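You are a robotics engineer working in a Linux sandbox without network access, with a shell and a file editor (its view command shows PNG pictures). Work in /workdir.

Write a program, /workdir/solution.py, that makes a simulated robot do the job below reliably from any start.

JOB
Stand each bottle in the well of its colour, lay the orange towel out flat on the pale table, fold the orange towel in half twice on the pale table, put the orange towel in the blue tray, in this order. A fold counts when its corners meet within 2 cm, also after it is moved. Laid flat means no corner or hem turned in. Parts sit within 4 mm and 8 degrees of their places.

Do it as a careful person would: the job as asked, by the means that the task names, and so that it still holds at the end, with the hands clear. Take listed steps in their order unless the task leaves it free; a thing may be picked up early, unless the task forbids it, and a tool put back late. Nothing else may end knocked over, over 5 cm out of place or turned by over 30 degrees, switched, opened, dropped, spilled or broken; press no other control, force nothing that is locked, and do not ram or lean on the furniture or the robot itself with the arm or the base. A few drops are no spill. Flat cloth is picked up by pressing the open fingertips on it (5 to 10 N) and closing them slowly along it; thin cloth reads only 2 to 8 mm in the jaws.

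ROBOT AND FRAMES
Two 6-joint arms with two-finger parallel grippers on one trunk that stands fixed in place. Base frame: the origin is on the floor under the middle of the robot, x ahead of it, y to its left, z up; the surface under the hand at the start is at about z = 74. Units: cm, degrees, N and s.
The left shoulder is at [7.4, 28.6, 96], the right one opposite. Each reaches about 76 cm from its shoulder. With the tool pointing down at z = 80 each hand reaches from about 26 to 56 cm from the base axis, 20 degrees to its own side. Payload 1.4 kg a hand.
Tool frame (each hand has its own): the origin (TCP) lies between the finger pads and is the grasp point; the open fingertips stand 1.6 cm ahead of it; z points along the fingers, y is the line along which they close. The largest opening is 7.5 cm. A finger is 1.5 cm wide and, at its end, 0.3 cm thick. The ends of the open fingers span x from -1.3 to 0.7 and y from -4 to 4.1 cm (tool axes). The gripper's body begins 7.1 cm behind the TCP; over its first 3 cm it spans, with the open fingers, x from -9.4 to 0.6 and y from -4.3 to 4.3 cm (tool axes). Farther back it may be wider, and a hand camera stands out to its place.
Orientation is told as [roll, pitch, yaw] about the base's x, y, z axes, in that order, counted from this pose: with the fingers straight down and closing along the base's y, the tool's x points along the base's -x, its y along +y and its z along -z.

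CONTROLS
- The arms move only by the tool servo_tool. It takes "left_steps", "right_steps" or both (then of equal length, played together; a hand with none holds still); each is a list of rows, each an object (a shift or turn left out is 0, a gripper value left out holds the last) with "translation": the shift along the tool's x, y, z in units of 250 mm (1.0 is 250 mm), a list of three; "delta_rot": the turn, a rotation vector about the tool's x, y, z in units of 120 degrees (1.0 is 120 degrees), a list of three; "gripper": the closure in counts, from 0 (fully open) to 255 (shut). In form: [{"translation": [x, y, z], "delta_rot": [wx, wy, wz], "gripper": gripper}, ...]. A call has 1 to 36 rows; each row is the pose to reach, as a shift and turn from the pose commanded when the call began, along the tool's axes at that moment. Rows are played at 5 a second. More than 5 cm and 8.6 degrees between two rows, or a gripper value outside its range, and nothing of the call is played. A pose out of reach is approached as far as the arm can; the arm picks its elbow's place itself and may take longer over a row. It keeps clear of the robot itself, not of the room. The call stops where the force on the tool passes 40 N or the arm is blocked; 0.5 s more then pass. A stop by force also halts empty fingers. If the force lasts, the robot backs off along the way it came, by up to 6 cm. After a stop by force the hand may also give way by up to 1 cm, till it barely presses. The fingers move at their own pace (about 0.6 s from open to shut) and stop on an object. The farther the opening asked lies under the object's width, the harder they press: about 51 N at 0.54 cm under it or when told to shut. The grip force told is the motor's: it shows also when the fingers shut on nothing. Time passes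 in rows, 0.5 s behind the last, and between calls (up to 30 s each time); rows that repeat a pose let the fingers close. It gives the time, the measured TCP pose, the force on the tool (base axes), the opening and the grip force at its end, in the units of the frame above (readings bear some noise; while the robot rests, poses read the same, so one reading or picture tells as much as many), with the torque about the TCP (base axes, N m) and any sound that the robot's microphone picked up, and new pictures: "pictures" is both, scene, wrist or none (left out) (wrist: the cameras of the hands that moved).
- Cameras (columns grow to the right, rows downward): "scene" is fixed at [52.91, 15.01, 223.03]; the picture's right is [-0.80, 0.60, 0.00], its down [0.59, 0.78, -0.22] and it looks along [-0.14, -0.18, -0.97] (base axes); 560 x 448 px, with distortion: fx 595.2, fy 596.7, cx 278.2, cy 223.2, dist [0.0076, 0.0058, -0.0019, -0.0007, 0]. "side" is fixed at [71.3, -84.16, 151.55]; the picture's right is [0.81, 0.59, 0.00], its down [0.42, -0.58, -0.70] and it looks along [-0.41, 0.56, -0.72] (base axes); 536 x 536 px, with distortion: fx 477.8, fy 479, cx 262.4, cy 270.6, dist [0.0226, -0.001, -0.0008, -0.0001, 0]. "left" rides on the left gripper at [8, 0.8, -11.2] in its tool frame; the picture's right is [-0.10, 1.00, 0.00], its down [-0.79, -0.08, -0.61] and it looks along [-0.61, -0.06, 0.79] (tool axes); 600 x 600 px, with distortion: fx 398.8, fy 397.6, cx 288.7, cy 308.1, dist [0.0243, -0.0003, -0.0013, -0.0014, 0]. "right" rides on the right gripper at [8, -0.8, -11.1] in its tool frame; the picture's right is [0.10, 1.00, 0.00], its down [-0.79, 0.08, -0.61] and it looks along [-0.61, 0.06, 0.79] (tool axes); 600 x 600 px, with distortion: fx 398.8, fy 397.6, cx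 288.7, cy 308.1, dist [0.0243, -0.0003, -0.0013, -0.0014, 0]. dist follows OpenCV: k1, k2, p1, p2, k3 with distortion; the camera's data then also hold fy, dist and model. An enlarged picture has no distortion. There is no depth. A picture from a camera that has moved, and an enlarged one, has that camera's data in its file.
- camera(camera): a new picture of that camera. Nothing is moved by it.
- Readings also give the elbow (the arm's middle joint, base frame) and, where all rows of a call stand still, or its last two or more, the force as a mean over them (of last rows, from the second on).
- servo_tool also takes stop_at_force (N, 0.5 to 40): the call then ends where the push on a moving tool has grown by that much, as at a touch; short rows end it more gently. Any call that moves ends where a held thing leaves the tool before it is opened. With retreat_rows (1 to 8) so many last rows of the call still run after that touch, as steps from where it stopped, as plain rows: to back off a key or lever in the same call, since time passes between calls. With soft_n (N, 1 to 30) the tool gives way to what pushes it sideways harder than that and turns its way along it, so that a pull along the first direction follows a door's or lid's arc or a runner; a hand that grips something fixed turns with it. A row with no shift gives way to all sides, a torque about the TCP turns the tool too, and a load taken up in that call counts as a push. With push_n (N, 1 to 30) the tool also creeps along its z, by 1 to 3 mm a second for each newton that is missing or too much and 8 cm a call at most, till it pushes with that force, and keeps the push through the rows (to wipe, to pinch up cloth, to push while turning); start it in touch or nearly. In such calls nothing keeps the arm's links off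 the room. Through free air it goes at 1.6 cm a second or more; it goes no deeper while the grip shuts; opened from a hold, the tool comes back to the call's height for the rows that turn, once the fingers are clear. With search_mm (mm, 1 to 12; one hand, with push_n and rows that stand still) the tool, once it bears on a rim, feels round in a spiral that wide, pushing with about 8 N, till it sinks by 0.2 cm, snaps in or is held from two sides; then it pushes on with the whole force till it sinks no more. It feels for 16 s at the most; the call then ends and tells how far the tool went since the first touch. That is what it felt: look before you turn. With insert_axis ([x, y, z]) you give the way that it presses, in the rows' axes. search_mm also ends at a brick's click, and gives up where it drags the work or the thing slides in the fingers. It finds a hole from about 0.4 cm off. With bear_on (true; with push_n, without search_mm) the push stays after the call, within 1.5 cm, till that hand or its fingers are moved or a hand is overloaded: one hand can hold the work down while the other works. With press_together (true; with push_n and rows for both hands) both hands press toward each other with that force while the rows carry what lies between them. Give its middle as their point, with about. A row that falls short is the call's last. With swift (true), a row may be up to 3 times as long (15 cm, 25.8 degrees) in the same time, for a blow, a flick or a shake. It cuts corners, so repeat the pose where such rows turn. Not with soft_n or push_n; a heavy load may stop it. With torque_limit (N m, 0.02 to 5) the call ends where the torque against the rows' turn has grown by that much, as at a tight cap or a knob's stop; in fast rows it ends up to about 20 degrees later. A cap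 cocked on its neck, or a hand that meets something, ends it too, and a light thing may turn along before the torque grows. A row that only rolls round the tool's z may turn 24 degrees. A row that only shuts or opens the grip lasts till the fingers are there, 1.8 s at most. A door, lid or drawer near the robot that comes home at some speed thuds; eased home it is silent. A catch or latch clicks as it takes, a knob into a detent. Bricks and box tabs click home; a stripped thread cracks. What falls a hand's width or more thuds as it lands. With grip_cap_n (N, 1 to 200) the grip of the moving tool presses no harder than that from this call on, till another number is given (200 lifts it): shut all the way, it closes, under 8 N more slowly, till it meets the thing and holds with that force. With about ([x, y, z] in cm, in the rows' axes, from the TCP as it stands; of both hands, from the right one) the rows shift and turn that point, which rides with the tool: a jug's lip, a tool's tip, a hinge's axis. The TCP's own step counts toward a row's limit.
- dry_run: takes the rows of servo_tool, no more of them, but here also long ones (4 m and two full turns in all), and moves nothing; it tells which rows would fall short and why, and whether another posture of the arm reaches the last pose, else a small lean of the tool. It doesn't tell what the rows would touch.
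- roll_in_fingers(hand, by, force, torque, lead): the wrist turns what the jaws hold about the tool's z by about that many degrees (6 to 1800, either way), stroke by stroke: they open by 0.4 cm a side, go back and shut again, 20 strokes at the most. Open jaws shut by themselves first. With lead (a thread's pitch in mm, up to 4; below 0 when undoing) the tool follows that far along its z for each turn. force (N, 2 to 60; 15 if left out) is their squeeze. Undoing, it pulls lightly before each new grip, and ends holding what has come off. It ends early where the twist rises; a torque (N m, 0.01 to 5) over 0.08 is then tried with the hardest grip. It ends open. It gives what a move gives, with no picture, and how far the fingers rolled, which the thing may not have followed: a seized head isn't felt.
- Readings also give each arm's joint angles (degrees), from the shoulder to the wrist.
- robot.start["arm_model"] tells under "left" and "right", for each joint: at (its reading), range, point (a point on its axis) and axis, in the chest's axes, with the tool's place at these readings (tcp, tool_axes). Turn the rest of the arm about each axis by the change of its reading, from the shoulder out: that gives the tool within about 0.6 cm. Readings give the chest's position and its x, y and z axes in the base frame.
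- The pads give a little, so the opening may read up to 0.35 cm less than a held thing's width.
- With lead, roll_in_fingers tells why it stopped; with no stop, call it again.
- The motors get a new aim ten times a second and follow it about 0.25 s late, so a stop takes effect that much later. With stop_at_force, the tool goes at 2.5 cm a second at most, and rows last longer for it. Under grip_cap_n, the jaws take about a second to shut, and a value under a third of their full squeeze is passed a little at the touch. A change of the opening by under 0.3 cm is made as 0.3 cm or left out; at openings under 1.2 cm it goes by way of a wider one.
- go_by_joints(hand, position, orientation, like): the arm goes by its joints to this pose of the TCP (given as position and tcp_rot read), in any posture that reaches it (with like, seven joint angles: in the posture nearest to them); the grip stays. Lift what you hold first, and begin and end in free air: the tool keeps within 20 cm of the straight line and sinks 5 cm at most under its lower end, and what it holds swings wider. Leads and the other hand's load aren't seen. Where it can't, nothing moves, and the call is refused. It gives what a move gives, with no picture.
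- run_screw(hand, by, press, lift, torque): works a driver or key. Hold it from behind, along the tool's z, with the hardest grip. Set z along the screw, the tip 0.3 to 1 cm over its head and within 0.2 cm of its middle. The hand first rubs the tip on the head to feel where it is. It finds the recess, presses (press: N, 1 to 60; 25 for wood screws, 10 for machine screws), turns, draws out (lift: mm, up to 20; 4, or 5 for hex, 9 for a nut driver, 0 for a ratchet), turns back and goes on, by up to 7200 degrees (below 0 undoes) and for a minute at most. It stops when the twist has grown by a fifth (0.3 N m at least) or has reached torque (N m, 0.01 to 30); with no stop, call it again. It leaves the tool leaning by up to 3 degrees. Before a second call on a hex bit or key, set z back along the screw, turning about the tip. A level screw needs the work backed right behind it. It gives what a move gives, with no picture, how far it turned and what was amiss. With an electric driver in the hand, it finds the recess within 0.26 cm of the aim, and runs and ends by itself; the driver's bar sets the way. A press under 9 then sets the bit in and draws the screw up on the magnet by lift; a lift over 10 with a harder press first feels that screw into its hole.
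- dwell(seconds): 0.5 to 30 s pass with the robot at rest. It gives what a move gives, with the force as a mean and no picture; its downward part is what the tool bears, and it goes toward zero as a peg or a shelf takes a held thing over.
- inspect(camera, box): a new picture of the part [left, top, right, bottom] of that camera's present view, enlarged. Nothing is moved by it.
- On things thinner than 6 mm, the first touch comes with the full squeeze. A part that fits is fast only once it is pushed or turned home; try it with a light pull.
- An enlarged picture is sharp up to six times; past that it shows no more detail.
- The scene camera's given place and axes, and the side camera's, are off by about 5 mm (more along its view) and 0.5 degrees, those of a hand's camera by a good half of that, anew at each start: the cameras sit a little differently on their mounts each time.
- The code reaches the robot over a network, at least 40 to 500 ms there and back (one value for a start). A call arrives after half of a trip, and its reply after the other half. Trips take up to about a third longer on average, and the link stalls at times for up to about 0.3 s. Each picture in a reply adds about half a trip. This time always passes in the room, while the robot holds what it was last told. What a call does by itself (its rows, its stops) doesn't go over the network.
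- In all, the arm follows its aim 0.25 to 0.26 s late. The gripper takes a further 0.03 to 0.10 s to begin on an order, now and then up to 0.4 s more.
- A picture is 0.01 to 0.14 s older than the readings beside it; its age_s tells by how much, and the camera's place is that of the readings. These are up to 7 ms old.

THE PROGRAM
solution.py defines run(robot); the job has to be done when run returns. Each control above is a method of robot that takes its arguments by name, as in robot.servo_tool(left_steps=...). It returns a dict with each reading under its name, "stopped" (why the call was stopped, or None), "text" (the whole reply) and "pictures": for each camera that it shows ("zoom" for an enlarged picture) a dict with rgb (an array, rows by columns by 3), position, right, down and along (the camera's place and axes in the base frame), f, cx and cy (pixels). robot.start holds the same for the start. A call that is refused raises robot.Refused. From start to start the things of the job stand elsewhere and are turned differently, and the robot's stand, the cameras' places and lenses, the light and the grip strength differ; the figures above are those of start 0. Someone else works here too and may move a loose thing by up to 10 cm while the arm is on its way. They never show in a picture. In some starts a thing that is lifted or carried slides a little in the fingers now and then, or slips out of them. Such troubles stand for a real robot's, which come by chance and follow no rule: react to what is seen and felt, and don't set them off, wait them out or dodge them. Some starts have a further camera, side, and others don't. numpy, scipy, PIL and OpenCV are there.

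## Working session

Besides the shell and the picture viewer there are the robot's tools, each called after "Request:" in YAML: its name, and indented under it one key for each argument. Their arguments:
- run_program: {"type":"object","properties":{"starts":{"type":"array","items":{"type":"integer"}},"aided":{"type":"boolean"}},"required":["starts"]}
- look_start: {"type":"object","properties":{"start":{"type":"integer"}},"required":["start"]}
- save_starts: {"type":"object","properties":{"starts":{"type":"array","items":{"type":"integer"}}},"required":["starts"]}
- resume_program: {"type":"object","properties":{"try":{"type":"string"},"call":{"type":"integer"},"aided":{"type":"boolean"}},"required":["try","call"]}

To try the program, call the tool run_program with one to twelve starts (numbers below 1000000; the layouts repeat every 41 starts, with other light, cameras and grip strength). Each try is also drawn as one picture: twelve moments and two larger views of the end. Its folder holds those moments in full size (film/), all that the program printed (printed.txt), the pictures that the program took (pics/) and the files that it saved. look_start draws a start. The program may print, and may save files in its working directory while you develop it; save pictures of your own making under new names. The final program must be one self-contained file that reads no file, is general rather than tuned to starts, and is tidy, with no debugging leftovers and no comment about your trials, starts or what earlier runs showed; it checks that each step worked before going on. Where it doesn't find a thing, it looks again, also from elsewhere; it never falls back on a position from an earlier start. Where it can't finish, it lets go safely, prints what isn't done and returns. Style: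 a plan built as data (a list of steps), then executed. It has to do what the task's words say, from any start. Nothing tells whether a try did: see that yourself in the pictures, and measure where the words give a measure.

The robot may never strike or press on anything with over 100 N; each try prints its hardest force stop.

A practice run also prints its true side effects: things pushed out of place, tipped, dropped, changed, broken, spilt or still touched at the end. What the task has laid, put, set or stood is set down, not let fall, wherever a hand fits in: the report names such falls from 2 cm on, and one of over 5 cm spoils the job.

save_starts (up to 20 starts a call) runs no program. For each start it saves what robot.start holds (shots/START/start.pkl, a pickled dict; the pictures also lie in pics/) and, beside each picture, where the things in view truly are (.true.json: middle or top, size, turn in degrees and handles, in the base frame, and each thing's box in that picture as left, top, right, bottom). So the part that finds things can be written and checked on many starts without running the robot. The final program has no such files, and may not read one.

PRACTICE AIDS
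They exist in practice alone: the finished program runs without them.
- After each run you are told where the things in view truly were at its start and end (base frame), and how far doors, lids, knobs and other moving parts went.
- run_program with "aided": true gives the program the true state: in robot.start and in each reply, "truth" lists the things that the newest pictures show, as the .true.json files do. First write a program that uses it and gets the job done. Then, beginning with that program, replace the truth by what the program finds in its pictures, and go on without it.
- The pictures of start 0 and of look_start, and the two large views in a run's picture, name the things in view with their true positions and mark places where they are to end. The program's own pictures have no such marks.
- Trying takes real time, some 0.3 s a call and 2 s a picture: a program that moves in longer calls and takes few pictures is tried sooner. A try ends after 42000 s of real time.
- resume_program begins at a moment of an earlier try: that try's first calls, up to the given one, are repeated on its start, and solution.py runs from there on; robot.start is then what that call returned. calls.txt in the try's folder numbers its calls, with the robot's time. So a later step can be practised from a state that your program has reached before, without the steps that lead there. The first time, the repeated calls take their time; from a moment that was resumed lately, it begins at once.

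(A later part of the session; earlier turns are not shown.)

```bash
cd /workdir && python3 - <<'E'
import sys; sys.path.insert(0,'/workdir/dev'); from ed import *
fn('p5_bottles','park_bottle','''def park_bottle(rig, room):
    """Put the held bottle down on a free place, standing if the grip allows that."""
    hand, colour, grip = room.held
    for upright in (True, False):
        places, costs = free_places(room, colour, room.holder.pose.p, upright)
        costs += reach_cost(rig, hand, joined(places, grip), room.obstacles(), 3.9)
        if np.isfinite(costs).any():
            place = chosen(places, costs.argmin())
            approach(rig, {hand: aloft(joined(place, grip))}, room.obstacles())
            set_bottle_down(rig, room, place)
            return
    raise Trouble(f"there is no place to put the {colour} bottle down")
''')
sub('p5_bottles','if lower_bottle(rig, room, seat, up) > 0.8:','if lower_bottle(rig, room, seat, up) > 0.5:')
sub('p5_bottles','''    colour = min(itertools.filterfalse(room.seated, COLOURS),''','''    if room.held:
        raise Trouble(f"the {room.held.colour} bottle is still in hand")
    colour = min(itertools.filterfalse(room.seated, COLOURS),''')
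sub('p2_reach','''# Joint angles that hold an arm over the robot's own plate, or folded back behind it; the first make way best.''','''# Joint angles that hold an arm folded back, over the robot's own plate or stretched out aside.
# The first ones make way best.''')
sub('p2_reach','''for facing in (-50, -90, -115)]}''','''for facing in (-50, -90, -115)] + [(-35, 38, 62, 60, 0, 0)]}''')
E
grep -h "lowered -0.1" runs/08[1-9]*/log.txt | awk '{print $NF}' | tr -d ']' | sort -n | awk '{a[NR]=$1} END{print NR, a[1],a[int(NR*.5)],a[int(NR*.9)],a[int(NR*.95)],a[int(NR*.98)],a[NR]}'
grep -v " mv \|confirm\|  TRUE\|level pose\|lowest\| tray \|TOP" runs/089_start85/log.txt | sed -n '/^\[136 /,/^\[245 /p' | cut -c1-200 | head -60
```

```text
306 -0.45  0.97 1.07 1.13 1.27
[136 183s] TOWEL area 373.77 at [ 37.13 -25.34] -41.21 sides [23.93  7.13 20.55 18.59] ragged 3.94 flaws [0.3, 5.3, 46.7, 32.1, 28.4, 37.2, 63.7, 20.8, 27.5, 14.6, 7.3, 41.2]
[136 183s] STEP lay the towel out flat 1
[136 183s] tip right [ 32.03 -31.01  75.4 ] 7 0.0
[140 194s] dragged [array([-0.53,  0.31, -1.57])] [0.27]
[142 202s]   carry [('r', array([ 38. ,  -4.4, 109.1]), array([30.,  0., -0.]))] 0.77
[142 202s]   carry [('r', array([ 38. ,  -4.4, 141. ]), array([10.,  0., 10.]))] 1.32
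[151 225s] LENGTH 51.38
[151 225s]   carry [('l', array([38.  , 11.53, 96.21]), array([-15.,  15., -45.])), ('r', array([ 38., -14., 136.]), array([-10., -10.,   5.]))] 0.97
[151 225s]   carry [('l', array([ 36.  ,  15.64, 116.11]), array([-10.,  -5., -10.])), ('r', array([ 36.  , -31.64, 116.11]), array([-15., -15.,   0.]))] 0.75
[151 225s]   carry [('l', array([ 38.,  -2., 136.]), array([-15., -15., -30.])), ('r', array([ 38.  , -27.53,  96.21]), array([-5., 10., 10.]))] 0.81
[152 227s] TROUBLE stopped in row 4 (left hand): the held thing left the tool; the commanded pose is now the measured one 
[154 235s]   carry [('r', array([ 48.59,  -8.46, 119.89]), array([ 0., 10., -5.]))] 0.24
[154 235s]   carry [('r', array([53. , -8. , 77.5]), array([ -0.,  15., -15.]))] 0.8
[161 249s] TOWEL area 252.29 at [47.03 -6.55] 26.84 sides [11.61 16.9  15.16 14.58] ragged 3.73 flaws [0.6, 9.5, 8.2, 11.8, 7.1, 8.2]
[161 249s] STEP lay the towel out flat 2
[161 249s] tip left [ 45.95 -11.56  75.4 ] 40 inf
[161 249s] tip left [ 45.85 -10.53  75.4 ] 80 inf
[161 249s] tip left [ 46.99 -12.01  75.4 ] -2 4.22
[165 264s] dragged [array([-0.98, -0.72, -0.23])] [1.1]
[166 265s]   carry [('l', array([ 38.  ,  -4.4 , 109.58]), array([-10.,   0.,  -0.]))] 0.83
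[166 265s]   carry [('l', array([ 38. ,  -4.4, 141. ]), array([  0.,  -5., -10.]))] 1.53
[179 287s] TROUBLE the hanging towel's end is out of reach 
[181 292s]   carry [('l', array([ 48.52,  -6.98, 121.99]), array([ 0., 10.,  5.]))] 0.19
[181 292s]   carry [('l', array([53. , -8. , 77.5]), array([ 0., 30., -0.]))] 0.82
[187 304s] TOWEL area 252.89 at [ 52.91 -12.88] 10.09 sides [13.93 16.36 11.75 16.08] ragged 3.74 flaws [45.1, 12.4, 6.9, 5.0, 19.2, 8.8, 37.9, 12.2, 10.0, 16.6]
[187 304s] STEP lay the towel out flat 3
[187 304s] tip right [ 47.23 -17.54  75.4 ] 74 0.0
[191 315s] dragged [array([-0.36, -0.31, -0.61])] [0.68]
[193 323s]   carry [('r', array([ 38. ,  -4.4, 109.4]), array([5., 5., 5.]))] 0.3
[193 323s]   carry [('r', array([ 38. ,  -4.4, 141. ]), array([10.,  0.,  5.]))] 0.98
[204 348s] LENGTH 31.45
[204 348s]   carry [('l', array([ 38.  ,   5.  , 114.17]), array([-15.,   0., -45.])), ('r', array([ 38., -14., 136.]), array([-10., -10.,   5.]))] 1.06
[204 348s]   carry [('l', array([ 36.  ,   6.47, 125.09]), array([-15., -15., -30.])), ('r', array([ 36.  , -22.47, 125.09]), array([-15., -30.,  15.]))] 0.93
[204 348s]   carry [('l', array([ 38.,  -2., 136.]), array([-30.,   0., -30.])), ('r', array([ 38.  , -21.  , 114.17]), array([  0., -10.,  10.]))] 0.78
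[207 358s]   carry [('l', array([ 38.  ,  -4.4 , 138.24]), array([-30., -30., -15.]))] 0.66
[207 358s]   carry [('l', array([ 38. ,  -4.4, 141. ]), array([-10., -10., -10.]))] 1.12
[208 362s]   carry [('l', array([ 32.,  -2., 116.]), array([ -0., -15., -15.]))] 0.67
[208 362s]   carry [('l', array([31., -2., 93.]), array([ 5.,  5., -5.]))] 0.11
[208 362s]   carry [('l', array([42., -2., 86.]), array([0., 0., 5.]))] 0.06
[208 362s]   carry [('l', array([53., -2., 77.]), array([ -0., -10.,   5.]))] 0.12
[214 374s] tip left [49.37 -2.85 75.4 ] -152 4.68
[218 384s] dragged [array([ 1.25, -0.81, -0.95])] [0.42]
[220 387s]   carry [('l', array([ 38.  ,  -4.4 , 108.97]), array([-10.,   5., -10.]))] 0.51
[220 387s]   carry [('l', array([ 38. ,  -4.4, 141. ]), array([  0.,  -5., -10.]))] 1.41
[229 411s] LENGTH 49.0
[229 411s]   carry [('l', array([ 38.,  -2., 136.]), array([ 15., -15., -30.])), ('r', array([ 38.  , -26.34,  98.06]), array([15., 15., 15.]))] 0.9
[229 411s]   carry [('l', array([ 36.  ,  14.54, 117.03]), array([ -0., -15., -15.])), ('r', array([ 36.  , -30.54, 117.03]), array([ -0., -15.,   0.]))] 0.83
[229 411s]   carry [('l', array([38.  , 10.34, 98.06]), array([  5.,  10., -10.])), ('r', array([ 38., -14., 136.]), array([ 15., -15.,  15.]))] 0.57
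[230 417s]   carry [('l', array([32.,  4., 83.]), array([  1.,   5., -10.])), ('r', array([ 24.5, -20. , 120.5]), array([  7., -13.,  10.]))] 0.35
[231 421s]   carry [('l', array([32.,  4., 83.]), array([ 1.,  5., -5.])), ('r', array([ 26. , -20. , 119.5]), array([  7., -12.,   5.]))] 0.06
[231 421s]   carry [('l', array([32.,  4., 83.]), array([-2.,  5., -5.])), ('r', array([ 41. , -20. , 112.5]), array([-0., -0., -5.]))] 0.1
[232 424s]   carry [('l', array([32.,  4., 83.]), array([-3.,  4., -0.])), ('r', array([ 49., -20., 103.]), array([-3.,  4., -5.]))] 0.05
[232 424s]   carry [('l', array([32.,  4., 83.]), array([0., 0., 0.])), ('r', array([ 56., -20.,  92.]), array([-7.,  7., -5.]))] 0.06
[232 424s]   carry [('l', array([32.,  4., 83.]), array([0., 0., 0.])), ('r', array([ 60., -20.,  80.]), array([-4., 10., -0.]))] 0.07
[238 436s] TROUBLE no tip of the towel is in reach 
[239 438s]   carry [('l', array([31.81,  4.12, 81.39]), array([0., 0., 0.]))] 0.0
[239 438s]   carry [('l', array([31.81,  4.12, 77.5 ]), array([0., 0., 0.]))] 0.01
[245 446s] TOWEL area 525.38 at [ 43.91 -10.  ] -33.22 sides [14.74 35.26 13.1  46.5 ] ragged 4.77 flaws [7.7, 3.4, 0.1, 2.0, 4.5]
```

```bash
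cd /workdir && grep -v " mv \|confirm\|level pose\|lowest\| tray \|holder\|pieces" runs/089_start85/log.txt | awk -F'[][ ]' '($2>=322 && $2<=343) || ($2>=484 && $2<=503) || ($2>=597)' | cut -c1-230 | head -70
```

```text
[324 632s] MEASURED 1 [ 0.6  -0.32] [-0.17 -0.01] 0.69
[324 632s] TOWEL area 677.86 at [43.64 -8.85] -3.95 sides [29.7  22.36 28.88 23.04] ragged 0.47 flaws [0.1, 0.5, 0.5, 0.1]
[324 632s]       TRUE [ 52.2 -26.2  74.5  54.9   2.9  74.8  55.6   2.7  76.1  52.2 -26.1  75.1] top 77.3 open 0.51 gaps03,12,01,23 [ 0.1   0.73 29.22 29.  ]
[324 632s] TOP 0.97 [0.45 0.17] [0.37 0.07] [0.18 0.07] [0.16 0.05] 2 0.69
[324 632s] STEP fold the towel in half again 1
[324 632s] in reach 2 0.28
[324 632s] take corners 0.28 {'left': (np.float64(-93.0), array([ 0.14, -0.01, -0.99])), 'right': (np.float64(-92.0), array([ 0.15,  0.2 , -0.97]))}
[331 649s] dragged [array([-0.42,  1.07, -0.26]), array([-0.33,  1.17, -1.13])] [0.46, 0.68]
[333 651s] layers [0.46, 0.61] [array([ 4.08, -2.53,  1.73]), array([4.43, 2.57, 1.31])]
[333 651s]   carry [('l', array([39.3 ,  4.43, 79.  ]), array([0., 0., 0.])), ('r', array([ 37.44, -20.41,  79.  ]), array([0., 0., 0.]))] 0.01
[333 651s]   carry [('l', array([41.79,  4.25, 81.  ]), array([0., 0., 0.])), ('r', array([ 39.94, -20.59,  81.  ]), array([0., 0., 0.]))] 0.02
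[335 653s] far edge [54.5  -9.83 74.  ] [-0.44 -0.22  0.  ] -1.94
[335 653s]   carry [('l', array([45.04,  4.04, 82.  ]), array([0., 0., 0.])), ('r', array([ 41.88, -20.67,  82.  ]), array([0., 0., 0.]))] 0.02
[335 653s]   carry [('l', array([48.02,  3.66, 80.5 ]), array([0., 0., 0.])), ('r', array([ 44.86, -21.05,  80.5 ]), array([0., 0., 0.]))] 0.02
[335 653s]   carry [('l', array([50. ,  3.4, 78.3]), array([0., 0., 0.])), ('r', array([ 46.84, -21.3 ,  78.3 ]), array([0., 0., 0.]))] 0.01
[336 655s]   carry [('l', array([51.49,  3.21, 77.2 ]), array([0., 0., 0.])), ('r', array([ 48.33, -21.49,  77.2 ]), array([0., 0., 0.]))] 0.01
[343 666s] MEASURED 2 [ 0.6  -0.32] [-0.17 -0.01] [-1.26 -0.18] [-1.65 -0.37] 1.87
[343 666s] TOWEL area 368.98 at [48.34 -9.06] -7.58 sides [28.85 12.32 29.26 11.53] ragged 0.7 flaws [1.2, 0.4, 0.6, 0.4]
[343 666s]       TRUE [ 50.7 -26.3  74.5  55.    2.7  74.9  55.4   2.9  75.7  50.7 -26.3  75.1] top 77.6 open 0.29 gaps03,12,01,23 [ 0.    0.45 29.32 29.58]
[343 666s] TOP 0.76 [2.32 0.19] [1.85 0.6 ] [0.28 0.4 ] [0.28 0.71] 4 1.87
[343 666s] STEP lay the towel out flat 6
[343 666s] tip left [48.54  0.36 77.2 ] -141 1.97
[485 1012s] MEASURED 1 [-0.29  0.03] [ 1.18 -0.24] 1.2
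[485 1012s] TOWEL area 669.01 at [44.6  -9.18] -1.25 sides [29.52 22.64 29.19 22.08] ragged 0.47 flaws [0.1, 0.5, 1.4, 0.2]
[485 1012s]       TRUE [ 53.8 -25.9  74.3  55.3   3.1  75.   55.4   2.8  75.5  54.4 -26.2  75.4] top 76.4 open 0.51 gaps03,12,01,23 [ 0.67  0.32 29.04 29.02]
[485 1012s] TOP 0.96 [0.49 0.49] [0.14 0.13] [0.16 0.35] [0.22 0.02] 2 1.2
[485 1012s] STEP fold the towel in half again 2
[485 1012s] in reach 2 0.31
[485 1012s] take corners 0.31 {'left': (np.float64(-91.0), array([ 0.14, -0.  , -0.99])), 'right': (np.float64(-90.0), array([ 0.14,  0.2 , -0.97]))}
[492 1027s] dragged [array([ 0.05,  0.18, -0.2 ]), array([-0.32,  1.29, -0.9 ])] [0.95, 0.72]
[493 1028s] layers [0.91, 0.72] [array([ 4.42, -2.64,  1.46]), array([4.4 , 2.64, 1.1 ])]
[493 1028s]   carry [('l', array([39.97,  3.46, 79.  ]), array([0., 0., 0.])), ('r', array([ 38.94, -21.07,  79.  ]), array([0., 0., 0.]))] 0.01
[493 1028s]   carry [('l', array([42.47,  3.35, 81.  ]), array([0., 0., 0.])), ('r', array([ 41.44, -21.17,  81.  ]), array([0., 0., 0.]))] 0.02
[495 1030s] far edge [55.67 -9.58 74.  ] [-0.1  -0.03  0.  ] -1.87
[495 1030s]   carry [('l', array([45.28,  3.41, 82.  ]), array([0., 0., 0.])), ('r', array([ 43.69, -21.08,  82.  ]), array([0., 0., 0.]))] 0.02
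[495 1030s]   carry [('l', array([48.28,  3.22, 80.5 ]), array([0., 0., 0.])), ('r', array([ 46.69, -21.28,  80.5 ]), array([0., 0., 0.]))] 0.02
[495 1030s]   carry [('l', array([50.27,  3.09, 78.3 ]), array([0., 0., 0.])), ('r', array([ 48.68, -21.41,  78.3 ]), array([0., 0., 0.]))] 0.01
[496 1032s]   carry [('l', array([51.77,  2.99, 77.2 ]), array([-0., -5.,  0.])), ('r', array([ 50.18, -21.5 ,  77.2 ]), array([0., 0., 0.]))] 0.04
[503 1042s] MEASURED 2 [-0.29  0.03] [ 1.18 -0.24] [-0.65  0.23] [-0.57 -0.33] 1.75
[503 1042s] TOWEL area 358.4 at [50.11 -9.23] -2.67 sides [29.54 11.61 29.31 11.21] ragged 0.69 flaws [0.6, 0.3, 3.8, 0.6]
[503 1042s]       TRUE [ 53.4 -26.1  74.3  55.6   3.2  74.8  55.7   2.8  75.3  53.8 -26.5  75.4] top 77.4 open 0.27 gaps03,12,01,23 [ 0.57  0.41 29.38 29.36]
[503 1042s] TOP 0.83 [1.15 0.24] [2.4  0.49] [0.24 0.7 ] [0.25 0.42] 4 1.75
[503 1042s] STEP lay the towel out flat 9
[503 1042s] tip right [49.99  0.62 77.2 ] -138 inf
[503 1042s] tip right [52.43 -1.43 77.2 ] -94 inf
[503 1042s] tip right [48.34  3.   77.2 ] 179 2.77
[598 1277s] TOWEL area 1339.3 at [44.42 -4.59] 7.0 sides [28.99 45.51 29.59 44.76] ragged 0.88 flaws [0.1, 0.2, 0.1, 0.4]
[598 1277s]       TRUE [ 20.    6.6  74.3  22.5 -22.4  74.8  67.8 -19.3  74.3  64.7  10.3  74.3] top 75.4 open 0.99 gaps03,12,01,23 [44.85 45.41 29.11 29.76]
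[598 1277s] TOP 0.99 [0.22 0.05] [ 0.13 -0.02] [0.19 0.45] [0.12 0.16] 1 inf
[598 1277s] STEP fold the towel in half 3
[598 1277s] in reach 1 inf
[598 1277s] slide 10.0 10 -7.0 2.08 {'left': (array([ 0., -7.]), array([-0.41, -0.41])), 'right': (array([15.,  8.]), array([-0.41, -0.21]))}
[607 1294s] TOWEL area 1319.69 at [44.97 -4.69] 4.88 sides [29.64 45.5  29.27 43.47] ragged 1.69 flaws [0.1, 0.2, 0.1, 0.6]
[607 1294s]       TRUE [ 21.7   7.4  74.3  22.4 -22.3  74.8  67.8 -19.9  74.3  65.4   9.4  74.3] top 75.5 open 0.98 gaps03,12,01,23 [43.75 45.46 29.71 29.4 ]
[607 1294s] TOP 0.99 [0.23 0.06] [ 0.1  -0.01] [0.15 0.28] [0.11 0.  ] 1 inf
[607 1294s] STEP lay the towel out flat 11
[607 1294s] take corners 1.82 {'left': (np.float64(53.0), array([-0.16, -0.26, -0.95])), 'right': (np.float64(-51.0), array([-0.11,  0.18, -0.98]))}
[614 1310s] dragged [array([-1.31,  0.09, -0.39]), array([-1.21,  0.59, -0.59])] [0.0, 0.42]
[617 1315s] TROUBLE a pinch missed the cloth, or a layer of it 
[622 1321s] RESURVEY
[626 1326s] TOWEL area 1324.4 at [44.86 -4.55] 3.94 sides [28.32 44.97 29.57 43.83] ragged 1.03 flaws [1.2, 0.1, 0.1, 0.4]
[626 1326s]       TRUE [ 22.    7.5  74.3  22.5 -20.9  75.7  67.2 -20.4  74.3  65.7   9.4  74.3] top 75.7 open 0.98 gaps03,12,01,23 [43.74 44.7  28.4  29.84]
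[626 1326s] TOP 0.99 [0.2  0.04] [ 0.07 -0.03] [0.5  0.23] [0.15 0.31] 1 inf
[626 1326s] STEP fold the towel in half 4
[626 1326s] in reach 1 inf
[626 1326s] slide 10.0 10 -3.94 2.08 {'left': (array([-15.  , -18.94]), array([-0.41, -0.41])), 'right': (array([15.  , 11.06]), array([-0.41, -0.21]))}
[635 1344s] TOWEL area 1320.74 at [44.92 -4.67] 3.09 sides [28.34 44.94 29.29 44.13] ragged 1.35 flaws [1.9, 0.1, 0.0, 0.3]
[635 1344s]       TRUE [ 21.9   7.6  74.3  22.5 -20.9  75.7  67.  -20.7  74.3  66.1   8.7  74.3] top 75.7 open 0.97 gaps03,12,01,23 [44.21 44.5  28.51 29.41]
[635 1344s] TOP 0.99 [0.22 0.03] [ 0.12 -0.03] [0.38 0.17] [0.15 0.36] 1 inf
[635 1344s] STEP fold the towel in half 5
```

```bash
cd /workdir && awk '/aligned/{a=1} /INSERT|STAND/{a=0} a&&/lowered -0.1/{gsub(/\]/,"");print $NF}' runs/08[1-9]*/log.txt | sort -n | awk '{a[NR]=$1} END{print NR, a[1],a[int(NR*.5)],a[int(NR*.9)],a[int(NR*.95)],a[int(NR*.98)],a[NR]}'; python3 dev/f1.py 089 | cut -c1-90; for s in 85 92; do grep -n "force" runs/089_start$s/log.txt | grep -v stop_at_force | cut -c1-260 | head -5; done; python3 dev/h7.py 089 2>&1 | cut -c1-200 | head -30
```

```text
190 -0.26 -0.05 0.09 0.16 0.8 1.11
089 fold 1 start jawL jawR | Lx Ly Rx Ry gap | true Lx Ly Rx Ry
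[[83.00  0.42  0.40 -0.39 -0.22  0.19 -0.30  0.45 -0.70  0.01 -0.00  0.20]
 [84.00  0.36  0.40 -0.77 -0.35 -0.24 -0.73  0.85 -0.80 -0.01 -0.31 -0.70]
 [85.00  0.38  0.42  0.60 -0.32 -0.17 -0.01  0.69  0.71 -0.15 -0.01 -0.10]
 [85.00  0.42  0.34 -0.29  0.03  1.18 -0.24  1.20  0.11 -0.30  0.61  0.29]
 [86.00  0.42  0.57 -0.57 -0.47 -0.27 -0.22  0.74 -0.79 -0.31 -0.50  0.21]
 [87.00  0.31  0.36 -1.73  0.81  0.51 -1.93  1.99 -1.91  0.34  0.64 -1.82]
 [87.00  0.38  0.42  0.19 -0.96  0.19  0.06  0.98  0.51 -0.59  0.10  0.20]
 [88.00  0.41  0.40 -0.31  0.05 -0.05 -0.51  0.51 -0.10 -0.00  0.28 -0.41]
 [89.00  0.43  0.43 -0.06  0.72  0.36 -1.55  1.59 -0.33  0.99  0.66 -1.72]
 [91.00  0.59  0.42 -0.60  0.05  0.01 -0.98  0.98 -0.99  0.32  0.13 -1.20]
 [92.00  0.42  0.38 -0.61  0.01 -0.16 -0.49  0.61 -0.80  0.08 -0.31 -0.29]
 [93.00  0.35  0.43 -0.15  0.33 -0.11 -1.24  1.24 -0.09  0.50  0.22 -1.30]
 [94.00  0.36  0.41 -0.61 -1.49  0.16 -1.06  1.61 -0.29 -2.30  0.39 -0.90]
 [94.00  0.42  0.39  0.17 -0.21  1.58 -0.71  1.73  0.00  0.00 -1.31  0.99]]
mean [ 0.40  0.41 -0.37 -0.14  0.23 -0.71  1.08 -0.39 -0.10  0.04 -0.47] 
sd   [ 0.06  0.05  0.53  0.58  0.52  0.57  0.47  0.65  0.72  0.51  0.80]
089 fold 2 start jawL jawR | Lx Ly Rx Ry gap | true Lx Ly Rx Ry
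[[83.00  0.48  0.64 -0.69 -0.53 -0.36 -1.42  1.47 -0.70  0.10 -0.50  0.20]
 [84.00  0.68  0.50 -0.37 -0.01 -0.22 -0.71  0.85 -0.70  0.10 -1.30  0.01]
 [85.00  0.46  0.61 -1.26 -0.18 -1.65 -0.37  1.87  0.37  0.25  0.00  0.00]
 [85.00  0.91  0.72 -0.65  0.23 -0.57 -0.33  1.75  0.12 -0.39  0.42  0.38]
 [86.00  0.49  0.65 -0.60 -0.07 -0.27 -1.15  1.18 -0.59 -0.23 -0.69  0.33]
 [87.00  0.46  0.64  0.15 -0.21  0.23 -0.58  0.98  0.53 -0.58 -0.08  0.40]
 [88.00  0.47  0.89 -0.87 -0.56 -0.16 -0.22  1.04 -0.20  0.09  0.19 -0.41]
 [89.00  0.47  0.43 -0.58  0.26  0.55 -0.72  1.59 -0.15  0.99  0.43 -1.42]
 [91.00  0.53  0.78 -1.25 -0.11 -0.70 -0.76  1.26 -0.81  0.48 -0.03 -0.90]
 [92.00  0.73  0.73  0.87  0.50  0.24 -1.16  1.56 -0.51  0.28 -0.50 -0.08]
 [93.00  0.86  0.86  0.55 -1.02 -0.52  0.10  1.52  0.01  0.50  0.13 -1.20]
 [94.00  0.49  0.83 -1.30  0.79 -0.47 -1.34  2.39 -0.22 -1.81  0.58 -0.52]
 [94.00  0.77  0.41 -0.77  0.41  0.85 -0.71  1.73  0.00 -0.10  1.08 -0.45]]
mean [ 0.60  0.67 -0.52 -0.04 -0.23 -0.72  1.48 -0.22 -0.03 -0.02 -0.28] 
sd   [ 0.16  0.15  0.65  0.47  0.60  0.44  0.40  0.41  0.65  0.59  0.58]
878:[473 988s]    mv r tip [ 25.33 -18.36  74.06] err [-3.13  0.04 -0.4 ] 0.5 F [ 0.5 -4.1  6.3] w 6.16 {'push_n': 6, 'insert_axis': [-0.30859349732391056, -0.052335956242943835, 0.949753126393135]} stopped in row 5 (right hand): the force on the tool passed i
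375:[232 418s]    mv r tip [ 24.32 -20.18  74.27] err [-3.48  0.28 -0.17] 0.59 F [ 0.6 -2.2  2.8] w 6.16 {'push_n': 6, 'insert_axis': [-0.30859349732391056, -0.052335956242943835, 0.949753126393135]} stopped in row 5 (right hand): the force on the tool passed 
089_start83 122 127 red treatment bottle [ 40.8  28.4  79.4 -86. ] -> [ 40.9  28.2  89.3 -89. ]
089_start83 281 289 blue tray [ 41.8 -51.8  75.7 -81. ] -> [  26.5  -19.9   75.7 -178. ]
089_start83 312 320 blue tray [  26.5  -19.9   75.7 -178. ] -> [ 41.1 -52.4  75.7 -82. ]
089_start84 276 284 blue tray [  39.4  -49.2   75.7 -108. ] -> [  28.3  -20.4   75.7 -179. ]
089_start84 307 315 blue tray [  28.3  -20.4   75.7 -179. ] -> [  39.1  -49.1   75.7 -109. ]
089_start85 308 314 white bottle holder [ 40.6  24.   76.3 -78. ] -> [ 41.   24.8  76.3 -75. ]
089_start85 308 314 small project board [ 35.3  15.4  74.4 -98. ] -> [ 36.2  16.   74.4 -94. ]
089_start86 165 170 green treatment bottle [  44.2   31.7   79.4 -176. ] -> [  44.2   31.3   89.3 -178. ]
089_start86 281 289 blue tray [  39.5  -53.4   75.7 -112. ] -> [ 26.8 -17.9  75.7 179. ]
089_start86 312 320 blue tray [ 26.8 -17.9  75.7 179. ] -> [  38.4  -52.8   75.7 -114. ]
089_start87 197 205 blue tray [ 40.8 -42.1  75.7 -84. ] -> [ 41.2 -47.8  75.7 -85. ]
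089_start87 380 388 blue tray [ 41.2 -47.8  75.7 -85. ] -> [ 28.2 -19.1  75.7 180. ]
089_start87 411 419 blue tray [ 28.2 -19.1  75.7 180. ] -> [ 40.1 -41.7  75.7 -86. ]
089_start88 92 97 red treatment bottle [  45.3   33.8   79.4 -118. ] -> [  44.9   33.6   89.4 -117. ]
089_start88 162 169 blue tray [  45.7  -39.9   75.7 -110. ] -> [  44.3  -44.    75.7 -110. ]
089_start88 282 290 blue tray [  44.3  -44.    75.7 -110. ] -> [ 29.7 -14.2  75.7 179. ]
089_start88 314 322 blue tray [ 29.7 -14.2  75.7 179. ] -> [  45.5  -39.5   75.7 -111. ]
089_start89 301 309 blue tray [ 38.4 -48.6  75.7 -89. ] -> [ 26.9 -17.3  75.7 180. ]
089_start89 332 340 blue tray [ 26.9 -17.2  75.7 180. ] -> [ 38.  -48.2  75.7 -90. ]
089_start91 234 242 blue tray [ 37.1 -58.   75.7 -65. ] -> [  28.5  -22.8   75.7 -179. ]
089_start91 265 273 blue tray [  28.5  -22.8   75.7 -179. ] -> [ 36.8 -57.4  75.7 -67. ]
089_start92 265 273 blue tray [ 44.  -53.8  75.7 -79. ] -> [ 27.  -11.9  75.7 179. ]
089_start92 296 304 blue tray [ 27.  -11.9  75.7 179. ] -> [ 43.1 -53.6  75.7 -81. ]
089_start93 211 219 blue tray [ 48.2 -51.1  75.7 -78. ] -> [  27.7  -16.8   75.7 -180. ]
089_start93 242 250 blue tray [  27.7  -16.8   75.7 -180. ] -> [ 47.1 -51.2  75.7 -80. ]
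089_start94 165 170 red treatment bottle [ 44.1   9.3  79.4 162. ] -> [ 44.6   9.5  89.2 148. ]
089_start94 182 187 green treatment bottle [ 45.3  28.6  79.4 -64. ] -> [ 45.3  28.1  89.5 -64. ]
089_start94 205 212 blue tray [  37.3  -43.7   75.7 -111. ] -> [  34.8  -50.6   75.7 -112. ]
089_start94 549 557 blue tray [  34.8  -50.6   75.7 -112. ] -> [ 25.5 -15.9  75.7 180. ]
089_start94 580 588 blue tray [ 25.6 -15.9  75.7 180. ] -> [  36.9  -43.1   75.7 -113. ]
```

```bash
cd /workdir && cat src/p7_cloth.py
```

```text
# ---------------------------------------------------------------- handling cloth

EMPTY_JAWS = 0.03
SPLAY = 36.0
FIRST_LIFT = 3.5 * UP
TILTS = np.hstack([combinations(*[range(-105, 106, 15)] * 3), combinations(*[range(-10, 11, 5)] * 3)]).T
TILTS = TILTS[norm(TILTS) <= 106]
PLATE_BERTH = OWN_BODY[0]._replace(rounding=1.5)

# One finger pins the cloth at the anchor. The other starts outside it, lower by the tilt, and
# sweeps along the bearing inward.
Pinch = namedtuple("Pinch", "anchor inward opening tilt")


def best_pair(poses, costs):
    """The least cost for one or both hands, and the pose or row of poses that each takes for it."""
    if len(poses) == 1:
        (hand, total), = costs.items()
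        return total.min(), {hand: chosen(poses[hand], total.argmin())}
    few = {hand: np.argsort(costs[hand])[:90] for hand in HANDS}
    (left, radii), (right, _) = (arm_balls(hand, chosen(poses[hand], few[hand]), HAND_ROOM)
                                 for hand in HANDS)
    gap = norm(left[:, None, ..., :7, None, :] - right[..., None, :7, :]) - radii[:7, None] - radii[:7]
    total = (costs["left"][few["left"], None] + costs["right"][few["right"]]
             + tightness(gap.reshape(*gap.shape[:2], -1).min(-1)))
    picks = np.unravel_index(total.argmin(), total.shape)
    return total.min(), {hand: chosen(poses[hand], few[hand][k]) for hand, k in zip(HANDS, picks)}


def to_inner_finger(pinch, R):
    return R[..., 1] * np.sign(R[..., 1] @ heading(pinch.inward))[..., None]


def closed_to(pinch, pose, width):
    """The pose at which jaws that have closed to this width keep to the anchor and to the table."""
    return shifted(pose, (pinch.opening - width) / 2 * to_inner_finger(pinch, pose.R) * [1, 1, -1])


def plan_pinches(rig, pinches, obstacles, freedom, then=None, yaws=(90, -90), leans=range(-30, 43, 6),
                 play=20):
    """The cost and the hands' poses for their pinches.

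    freedom tells how far the jaws may turn. then gives each hand a motion that is to follow, and
    play how far they may turn during that.
    """
    off, flip, lean = combinations(freedom * np.arange(-2, 3) / 1.5, yaws, leans)
    poses, costs, obstacles = {}, {}, obstacles + [PLATE_BERTH]
    for hand, pinch in pinches.items():
        R = (attitude(pinch.inward + flip + off, 0, -np.sign(flip) * pinch.tilt)
             @ turn_by(np.outer(lean, [0, -1, 0])))
        tips = pinch.anchor - pinch.opening / 2 * to_inner_finger(pinch, R)
        # A leaning finger stands on one corner of its end.
        tips += 0.5 * R[..., 0] * np.clip(3 * R[:, 2:, 0], -1, 1)
        poses[hand] = low = tip_pose(tips, R)
        other = rig.arms[opposite(hand)].aim if len(pinches) == 1 else None
        costs[hand] = (off / freedom) ** 2 + (lean / 25) ** 2 + sum(
            awkwardness(rig, hand, pose, obstacles, opening, other) / 2.5 for pose, opening in (
                (aloft(low), pinch.opening), (shifted(low, 7 * UP), pinch.opening),
                (low, pinch.opening), (closed_to(pinch, low, 1.0), 1.0)))
        if then:
            later = awkwardness(rig, hand, joined(then[hand], low), obstacles)
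            change = np.hypot(np.subtract.outer(off + flip, off + flip), np.subtract.outer(lean, lean))
            costs[hand] += np.minimum((later + (change / play) ** 2).min(1), 30)
    return best_pair(poses, costs)


def hover(rig, poses, obstacles, opening):
    """Bring open hands a little over their poses, from above."""
    approach(rig, {hand: aloft(pose) for hand, pose in poses.items()}, obstacles, opening=opening)
    rig.travel({hand: [shifted(pose, z * UP) for z in (7, 5)] for hand, pose in poses.items()})


def gather(rig, hand, pinch, pose):
    """Press open fingertips on the cloth, and close them along it."""
    widths = np.r_[[pinch.opening] * 4, np.arange(pinch.opening, 1.2, -0.5), 0]
    # Rows in which a hand stands still would each wait for the fingers.
    way = {hand: [shifted(closed_to(pinch, pose, width), 0.12 * (1 - k % 2) * pose.R[:, 0])
                  for k, width in enumerate(widths)]}
    pressing = {"push_n": 6, "insert_axis": (-UP @ pose.R).tolist()}
    stopped = rig.move(way, opening=widths, **pressing)
    if stopped and rig.arms[hand].opening > pinch.opening - 1:
        stopped = rig.move(way, opening=widths, loaded=True)
    if stopped:
        rig.set_jaws([hand], 0.0, **pressing)


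def pinch_cloth(rig, pinches, poses, obstacles, thickness=EMPTY_JAWS):
    """Pinch up cloth of at least this thickness; gives where each hand's inner finger came down on it."""
    rig.travel({hand: [shifted(pose, z * UP) for z in (2.8, 1.6, 0.9, 0.4, 0)] for hand, pose in poses.items()},
               loaded=True)
    pinned = {hand: pinches[hand].anchor + rig.arms[hand].pose.p - pose.p for hand, pose in poses.items()}
    for hand, pose in poses.items():
        gather(rig, hand, pinches[hand], pose)
    dbg("dragged", [rig.arms[h].tip - pinned[h] for h in poses], [rig.arms[h].opening for h in poses])  #dbg
    if min(rig.arms[hand].opening for hand in poses) < thickness:
        let_go(rig, {hand: -heading(pinches[hand].inward) for hand in poses}, obstacles)
        raise Trouble("a pinch missed the cloth, or a layer of it")
    rig.travel({hand: [Pose(rig.arms[hand].pose.p + FIRST_LIFT, pose.R)] for hand, pose in poses.items()},
               speed=8)
    check_hold(rig, poses)
    return pinned


def holding(rig):
    return [hand for hand, arm in rig.arms.items() if EMPTY_JAWS < arm.opening < 3]


def check_hold(rig, hands):
    for hand in hands:
        if hand not in holding(rig):
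            raise Trouble(f"the {hand} hand holds no cloth")


def pursue(rig, ways, **options):
    """Lead hands through their waypoints, going on where a pose between two of them falls short."""
    hand = next(iter(ways))
    for _ in range(4):
        path = stacked([rig.arms[hand].aim] + ways[hand]).p
        stopped = rig.move(ways, **options)
        if stopped != OUT_OF_REACH:
            break
        away = norm(path - rig.arms[hand].pose.p)
        passed = np.argmin(away[:-1] + away[1:] - norm(np.diff(path, axis=0)))
        ways = {name: way[passed:] for name, way in ways.items()}
    return stopped


def carry(rig, stations, obstacles, pitching=0.5, **options):
    """Lead held cloth through stations.

    A station is ({hand: the fingertip's place with the tool's axes}, how far these may turn).
    pitching is what a turn about the line between the hands costs, as against other turns.
    """
    poses = {hand: arm.aim for hand, arm in rig.arms.items()}
    ways, obstacles = {hand: [] for hand in stations[0][0]}, obstacles + [PLATE_BERTH]
    for tips, freedom in stations:
        between = unit(tips["left"].p - tips["right"].p) if len(tips) > 1 else np.zeros(3)
        tilts = TILTS @ turn("z", -bearing(between))
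        turned = (norm(tilts) ** 2 + (pitching - 1) * (tilts @ between) ** 2) / freedom ** 2
        choices, costs = {}, {}
        for hand, tip in tips.items():
            choices[hand] = tip_pose(tip.p, turn_by(tilts) @ tip.R)
            motion = norm(inverse(hand, choices[hand]) - inverse(hand, poses[hand]))
            other = None if len(tips) > 1 else poses[opposite(hand)]
            costs[hand] = (turned + (motion / 120) ** 2
                           + awkwardness(rig, hand, choices[hand], obstacles, other=other))
        cost, best = best_pair(choices, costs)
        dbg("  carry", [(h[0], tips[h].p, turn_vector(best[h].R @ tips[h].R.T).round()) for h in tips], cost)  #dbg
        if np.isinf(cost):
            raise Trouble("the cloth cannot be carried there")
        poses.update(best)
        for hand in tips:
            ways[hand].append(best[hand])
    stopped = pursue(rig, ways, loaded=len(ways) > 1, **options)
    arrived = all(norm(rig.arms[hand].pose.p - way[-1].p) < 2.5 for hand, way in ways.items())
    if stopped and not arrived and (stopped == OUT_OF_REACH or "stop_at_force" not in options):
        raise Trouble(stopped)
    check_hold(rig, ways)


def station(yaws, line, ahead, height, span, splay, freedom, lean=0.0):
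    """Hands over a line on the table; splay turns their jaws toward the corners' diagonals.

    ahead, height, splay and lean are for both hands alike, or pairs for the left and the right one.
    """
    rows = np.transpose(np.broadcast_arrays(ahead, [span / 2, -span / 2], height, splay, lean))
    return {hand: Pose(placed(line, row[:3]),
                       line.R @ turn("y", -row[4]) @ attitude(yaws[hand] + HANDS[hand] * row[3]))
            for hand, row in zip(HANDS, rows) if hand in yaws}, freedom


def paired(hand, own, other):
    """A hand's own value and the other hand's, as a pair for the left and the right one."""
    return (own, other) if hand == "left" else (other, own)


def yaw_to_cloth(pinch, pose):
    return 90 * np.sign(wrapped(yaw_of(pose.R) - pinch.inward))


def let_go(rig, outward, obstacles, dabs=()):
    """Open the jaws with the inner fingers at rest, and leave each the way that its hem points.

    On their way these fingers dab the hem down, at the given distances.
    """
    aims, widths = {hand: rig.arms[hand].aim for hand in outward}, np.arange(1.5, 5.6)

    def leg(hand, width, along, rise):
        aim = aims[hand]
        drift = aim.R[:, 1] * np.sign(aim.R[:, 1] @ outward[hand])
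        pose = shifted(aim, drift * (width - 0.5) / 2 + along * outward[hand] + rise * UP)
        lowest = placed(pose, FINGERTIP)[2] - abs(drift[2]) * width / 2
        return shifted(pose, max(TABLE_Z + 0.9 - lowest, 0) * UP)

    def room_along(hand, way):
        return min(clearance(hand, stacked(way), obstacles + [PLATE_BERTH], widths[-1]).min(), 0.3)

    rig.move({hand: [leg(hand, w, 0, 0) for w in widths] for hand in aims}, opening=widths, loaded=True)
    # A hem that is to be dabbed at its very end is first left free to spring open.
    path = [(0, 2.2), (dabs[0] - 1, 1)] if dabs and dabs[0] > 1 else []
    path += [(at + 0.2 * k, rise) for at in dabs for k, rise in enumerate((0.2, -1.1, -1.1, 0.3))]
    path += [(dabs[-1] + 1, 2), (dabs[-1] + 1.2, 4)] if dabs else [(0.6, 0.3), (1, 2), (1.5, 4)]
    rig.move({hand: max(([leg(hand, widths[-1], share * along, rise) for along, rise in path]
                         for share in (1, 0.5, 0)), key=partial(room_along, hand)) for hand in aims},
             speed=8, loaded=True)
    raise_hands(rig, obstacles, outward)
```

```bash
cd /workdir && ls && wc -l src/*.py && diff -r src src_bak086 | head -120
```

```text
dev
pics
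runs
shots
solution.py
src
src_bak050
src_bak055
src_bak056
src_bak058
src_bak059
src_bak060
src_bak061
src_bak062
src_bak063
src_bak066
src_bak068
src_bak069
src_bak070
src_bak071
src_bak072
src_bak074
src_bak076
src_bak077
src_bak078
src_bak079
src_bak080
src_bak081
src_bak082
src_bak085
src_bak086
start0
viz
     1 src/all.py
    57 src/cy2.py
    54 src/cyc.py
    79 src/dbg.py
    22 src/e1.py
    22 src/e2.py
    26 src/e3.py
    12 src/gj.py
    74 src/lib0.py
   105 src/old_p6.py
   521 src/p1_base.py
   197 src/p2_reach.py
   150 src/p3_calibrate.py
   345 src/p4_see.py
   387 src/p5_bottles.py
   143 src/p6_towel_see.py
   208 src/p7_cloth.py
   743 src/p8_towel.py
   110 src/p9_job.py
    23 src/pat.py
     7 src/pv.py
    13 src/res.py
    57 src/t1.py
    14 src/t10.py
    11 src/t11.py
    23 src/t12.py
    29 src/t13.py
     5 src/t14.py
     9 src/t15.py
    19 src/t16.py
     7 src/t17.py
     5 src/t18.py
     5 src/t19.py
    27 src/t2.py
    30 src/t20.py
    26 src/t21.py
    42 src/t22.py
    40 src/t23.py
    38 src/t24.py
    21 src/t25.py
    19 src/t26.py
    19 src/t27.py
    22 src/t28.py
     5 src/t29.py
    40 src/t3.py
    15 src/t30.py
    42 src/t4.py
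    40 src/t5.py
    35 src/t6.py
    37 src/t7.py
    19 src/t8.py
    15 src/t9.py
     2 src/tb.py
    29 src/tcommon.py
    18 src/te.py
    30 src/tfold.py
    51 src/tl.py
     6 src/tp.py
     2 src/tt.py
     2 src/tv.py
     2 src/tw.py
     7 src/var.py
  4164 total
diff -r src/p2_reach.py src_bak086/p2_reach.py
160,161c160
< # Joint angles that hold an arm folded back, over the robot's own plate or stretched out aside.
< # The first ones make way best.
---
> # Joint angles that hold an arm over the robot's own plate, or folded back behind it; the first make way best.
163c162
<            "right": [(facing, -3, 103, 70, 0, 0) for facing in (-50, -90, -115)] + [(-35, 38, 62, 60, 0, 0)]}
---
>            "right": [(facing, -3, 103, 70, 0, 0) for facing in (-50, -90, -115)]}
diff -r src/p5_bottles.py src_bak086/p5_bottles.py
253c253
<     if lower_bottle(rig, room, seat, up) > 0.5:
---
>     if lower_bottle(rig, room, seat, up) > 0.8:
281,291c281,289
<     """Put the held bottle down on a free place, standing if the grip allows that."""
<     hand, colour, grip = room.held
<     for upright in (True, False):
<         places, costs = free_places(room, colour, room.holder.pose.p, upright)
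<         costs += reach_cost(rig, hand, joined(places, grip), room.obstacles(), 3.9)
<         if np.isfinite(costs).any():
<             place = chosen(places, costs.argmin())
<             approach(rig, {hand: aloft(joined(place, grip))}, room.obstacles())
<             set_bottle_down(rig, room, place)
<             return
<     raise Trouble(f"there is no place to put the {colour} bottle down")
---
>     """Put the held bottle down on a free place."""
>     (hand, colour, grip), now = room.held, held_pose(rig, room)
>     places, costs = free_places(room, colour, now.p, stands(now))
>     costs += reach_cost(rig, hand, joined(places, grip), room.obstacles(), 3.9)
>     if np.isinf(costs.min()):
>         raise Trouble(f"there is no place to put the {colour} bottle down")
>     place = chosen(places, costs.argmin())
>     approach(rig, {hand: aloft(joined(place, grip))}, room.obstacles())
>     set_bottle_down(rig, room, place)
378,379d375
<     if room.held:
<         raise Trouble(f"the {room.held.colour} bottle is still in hand")
```

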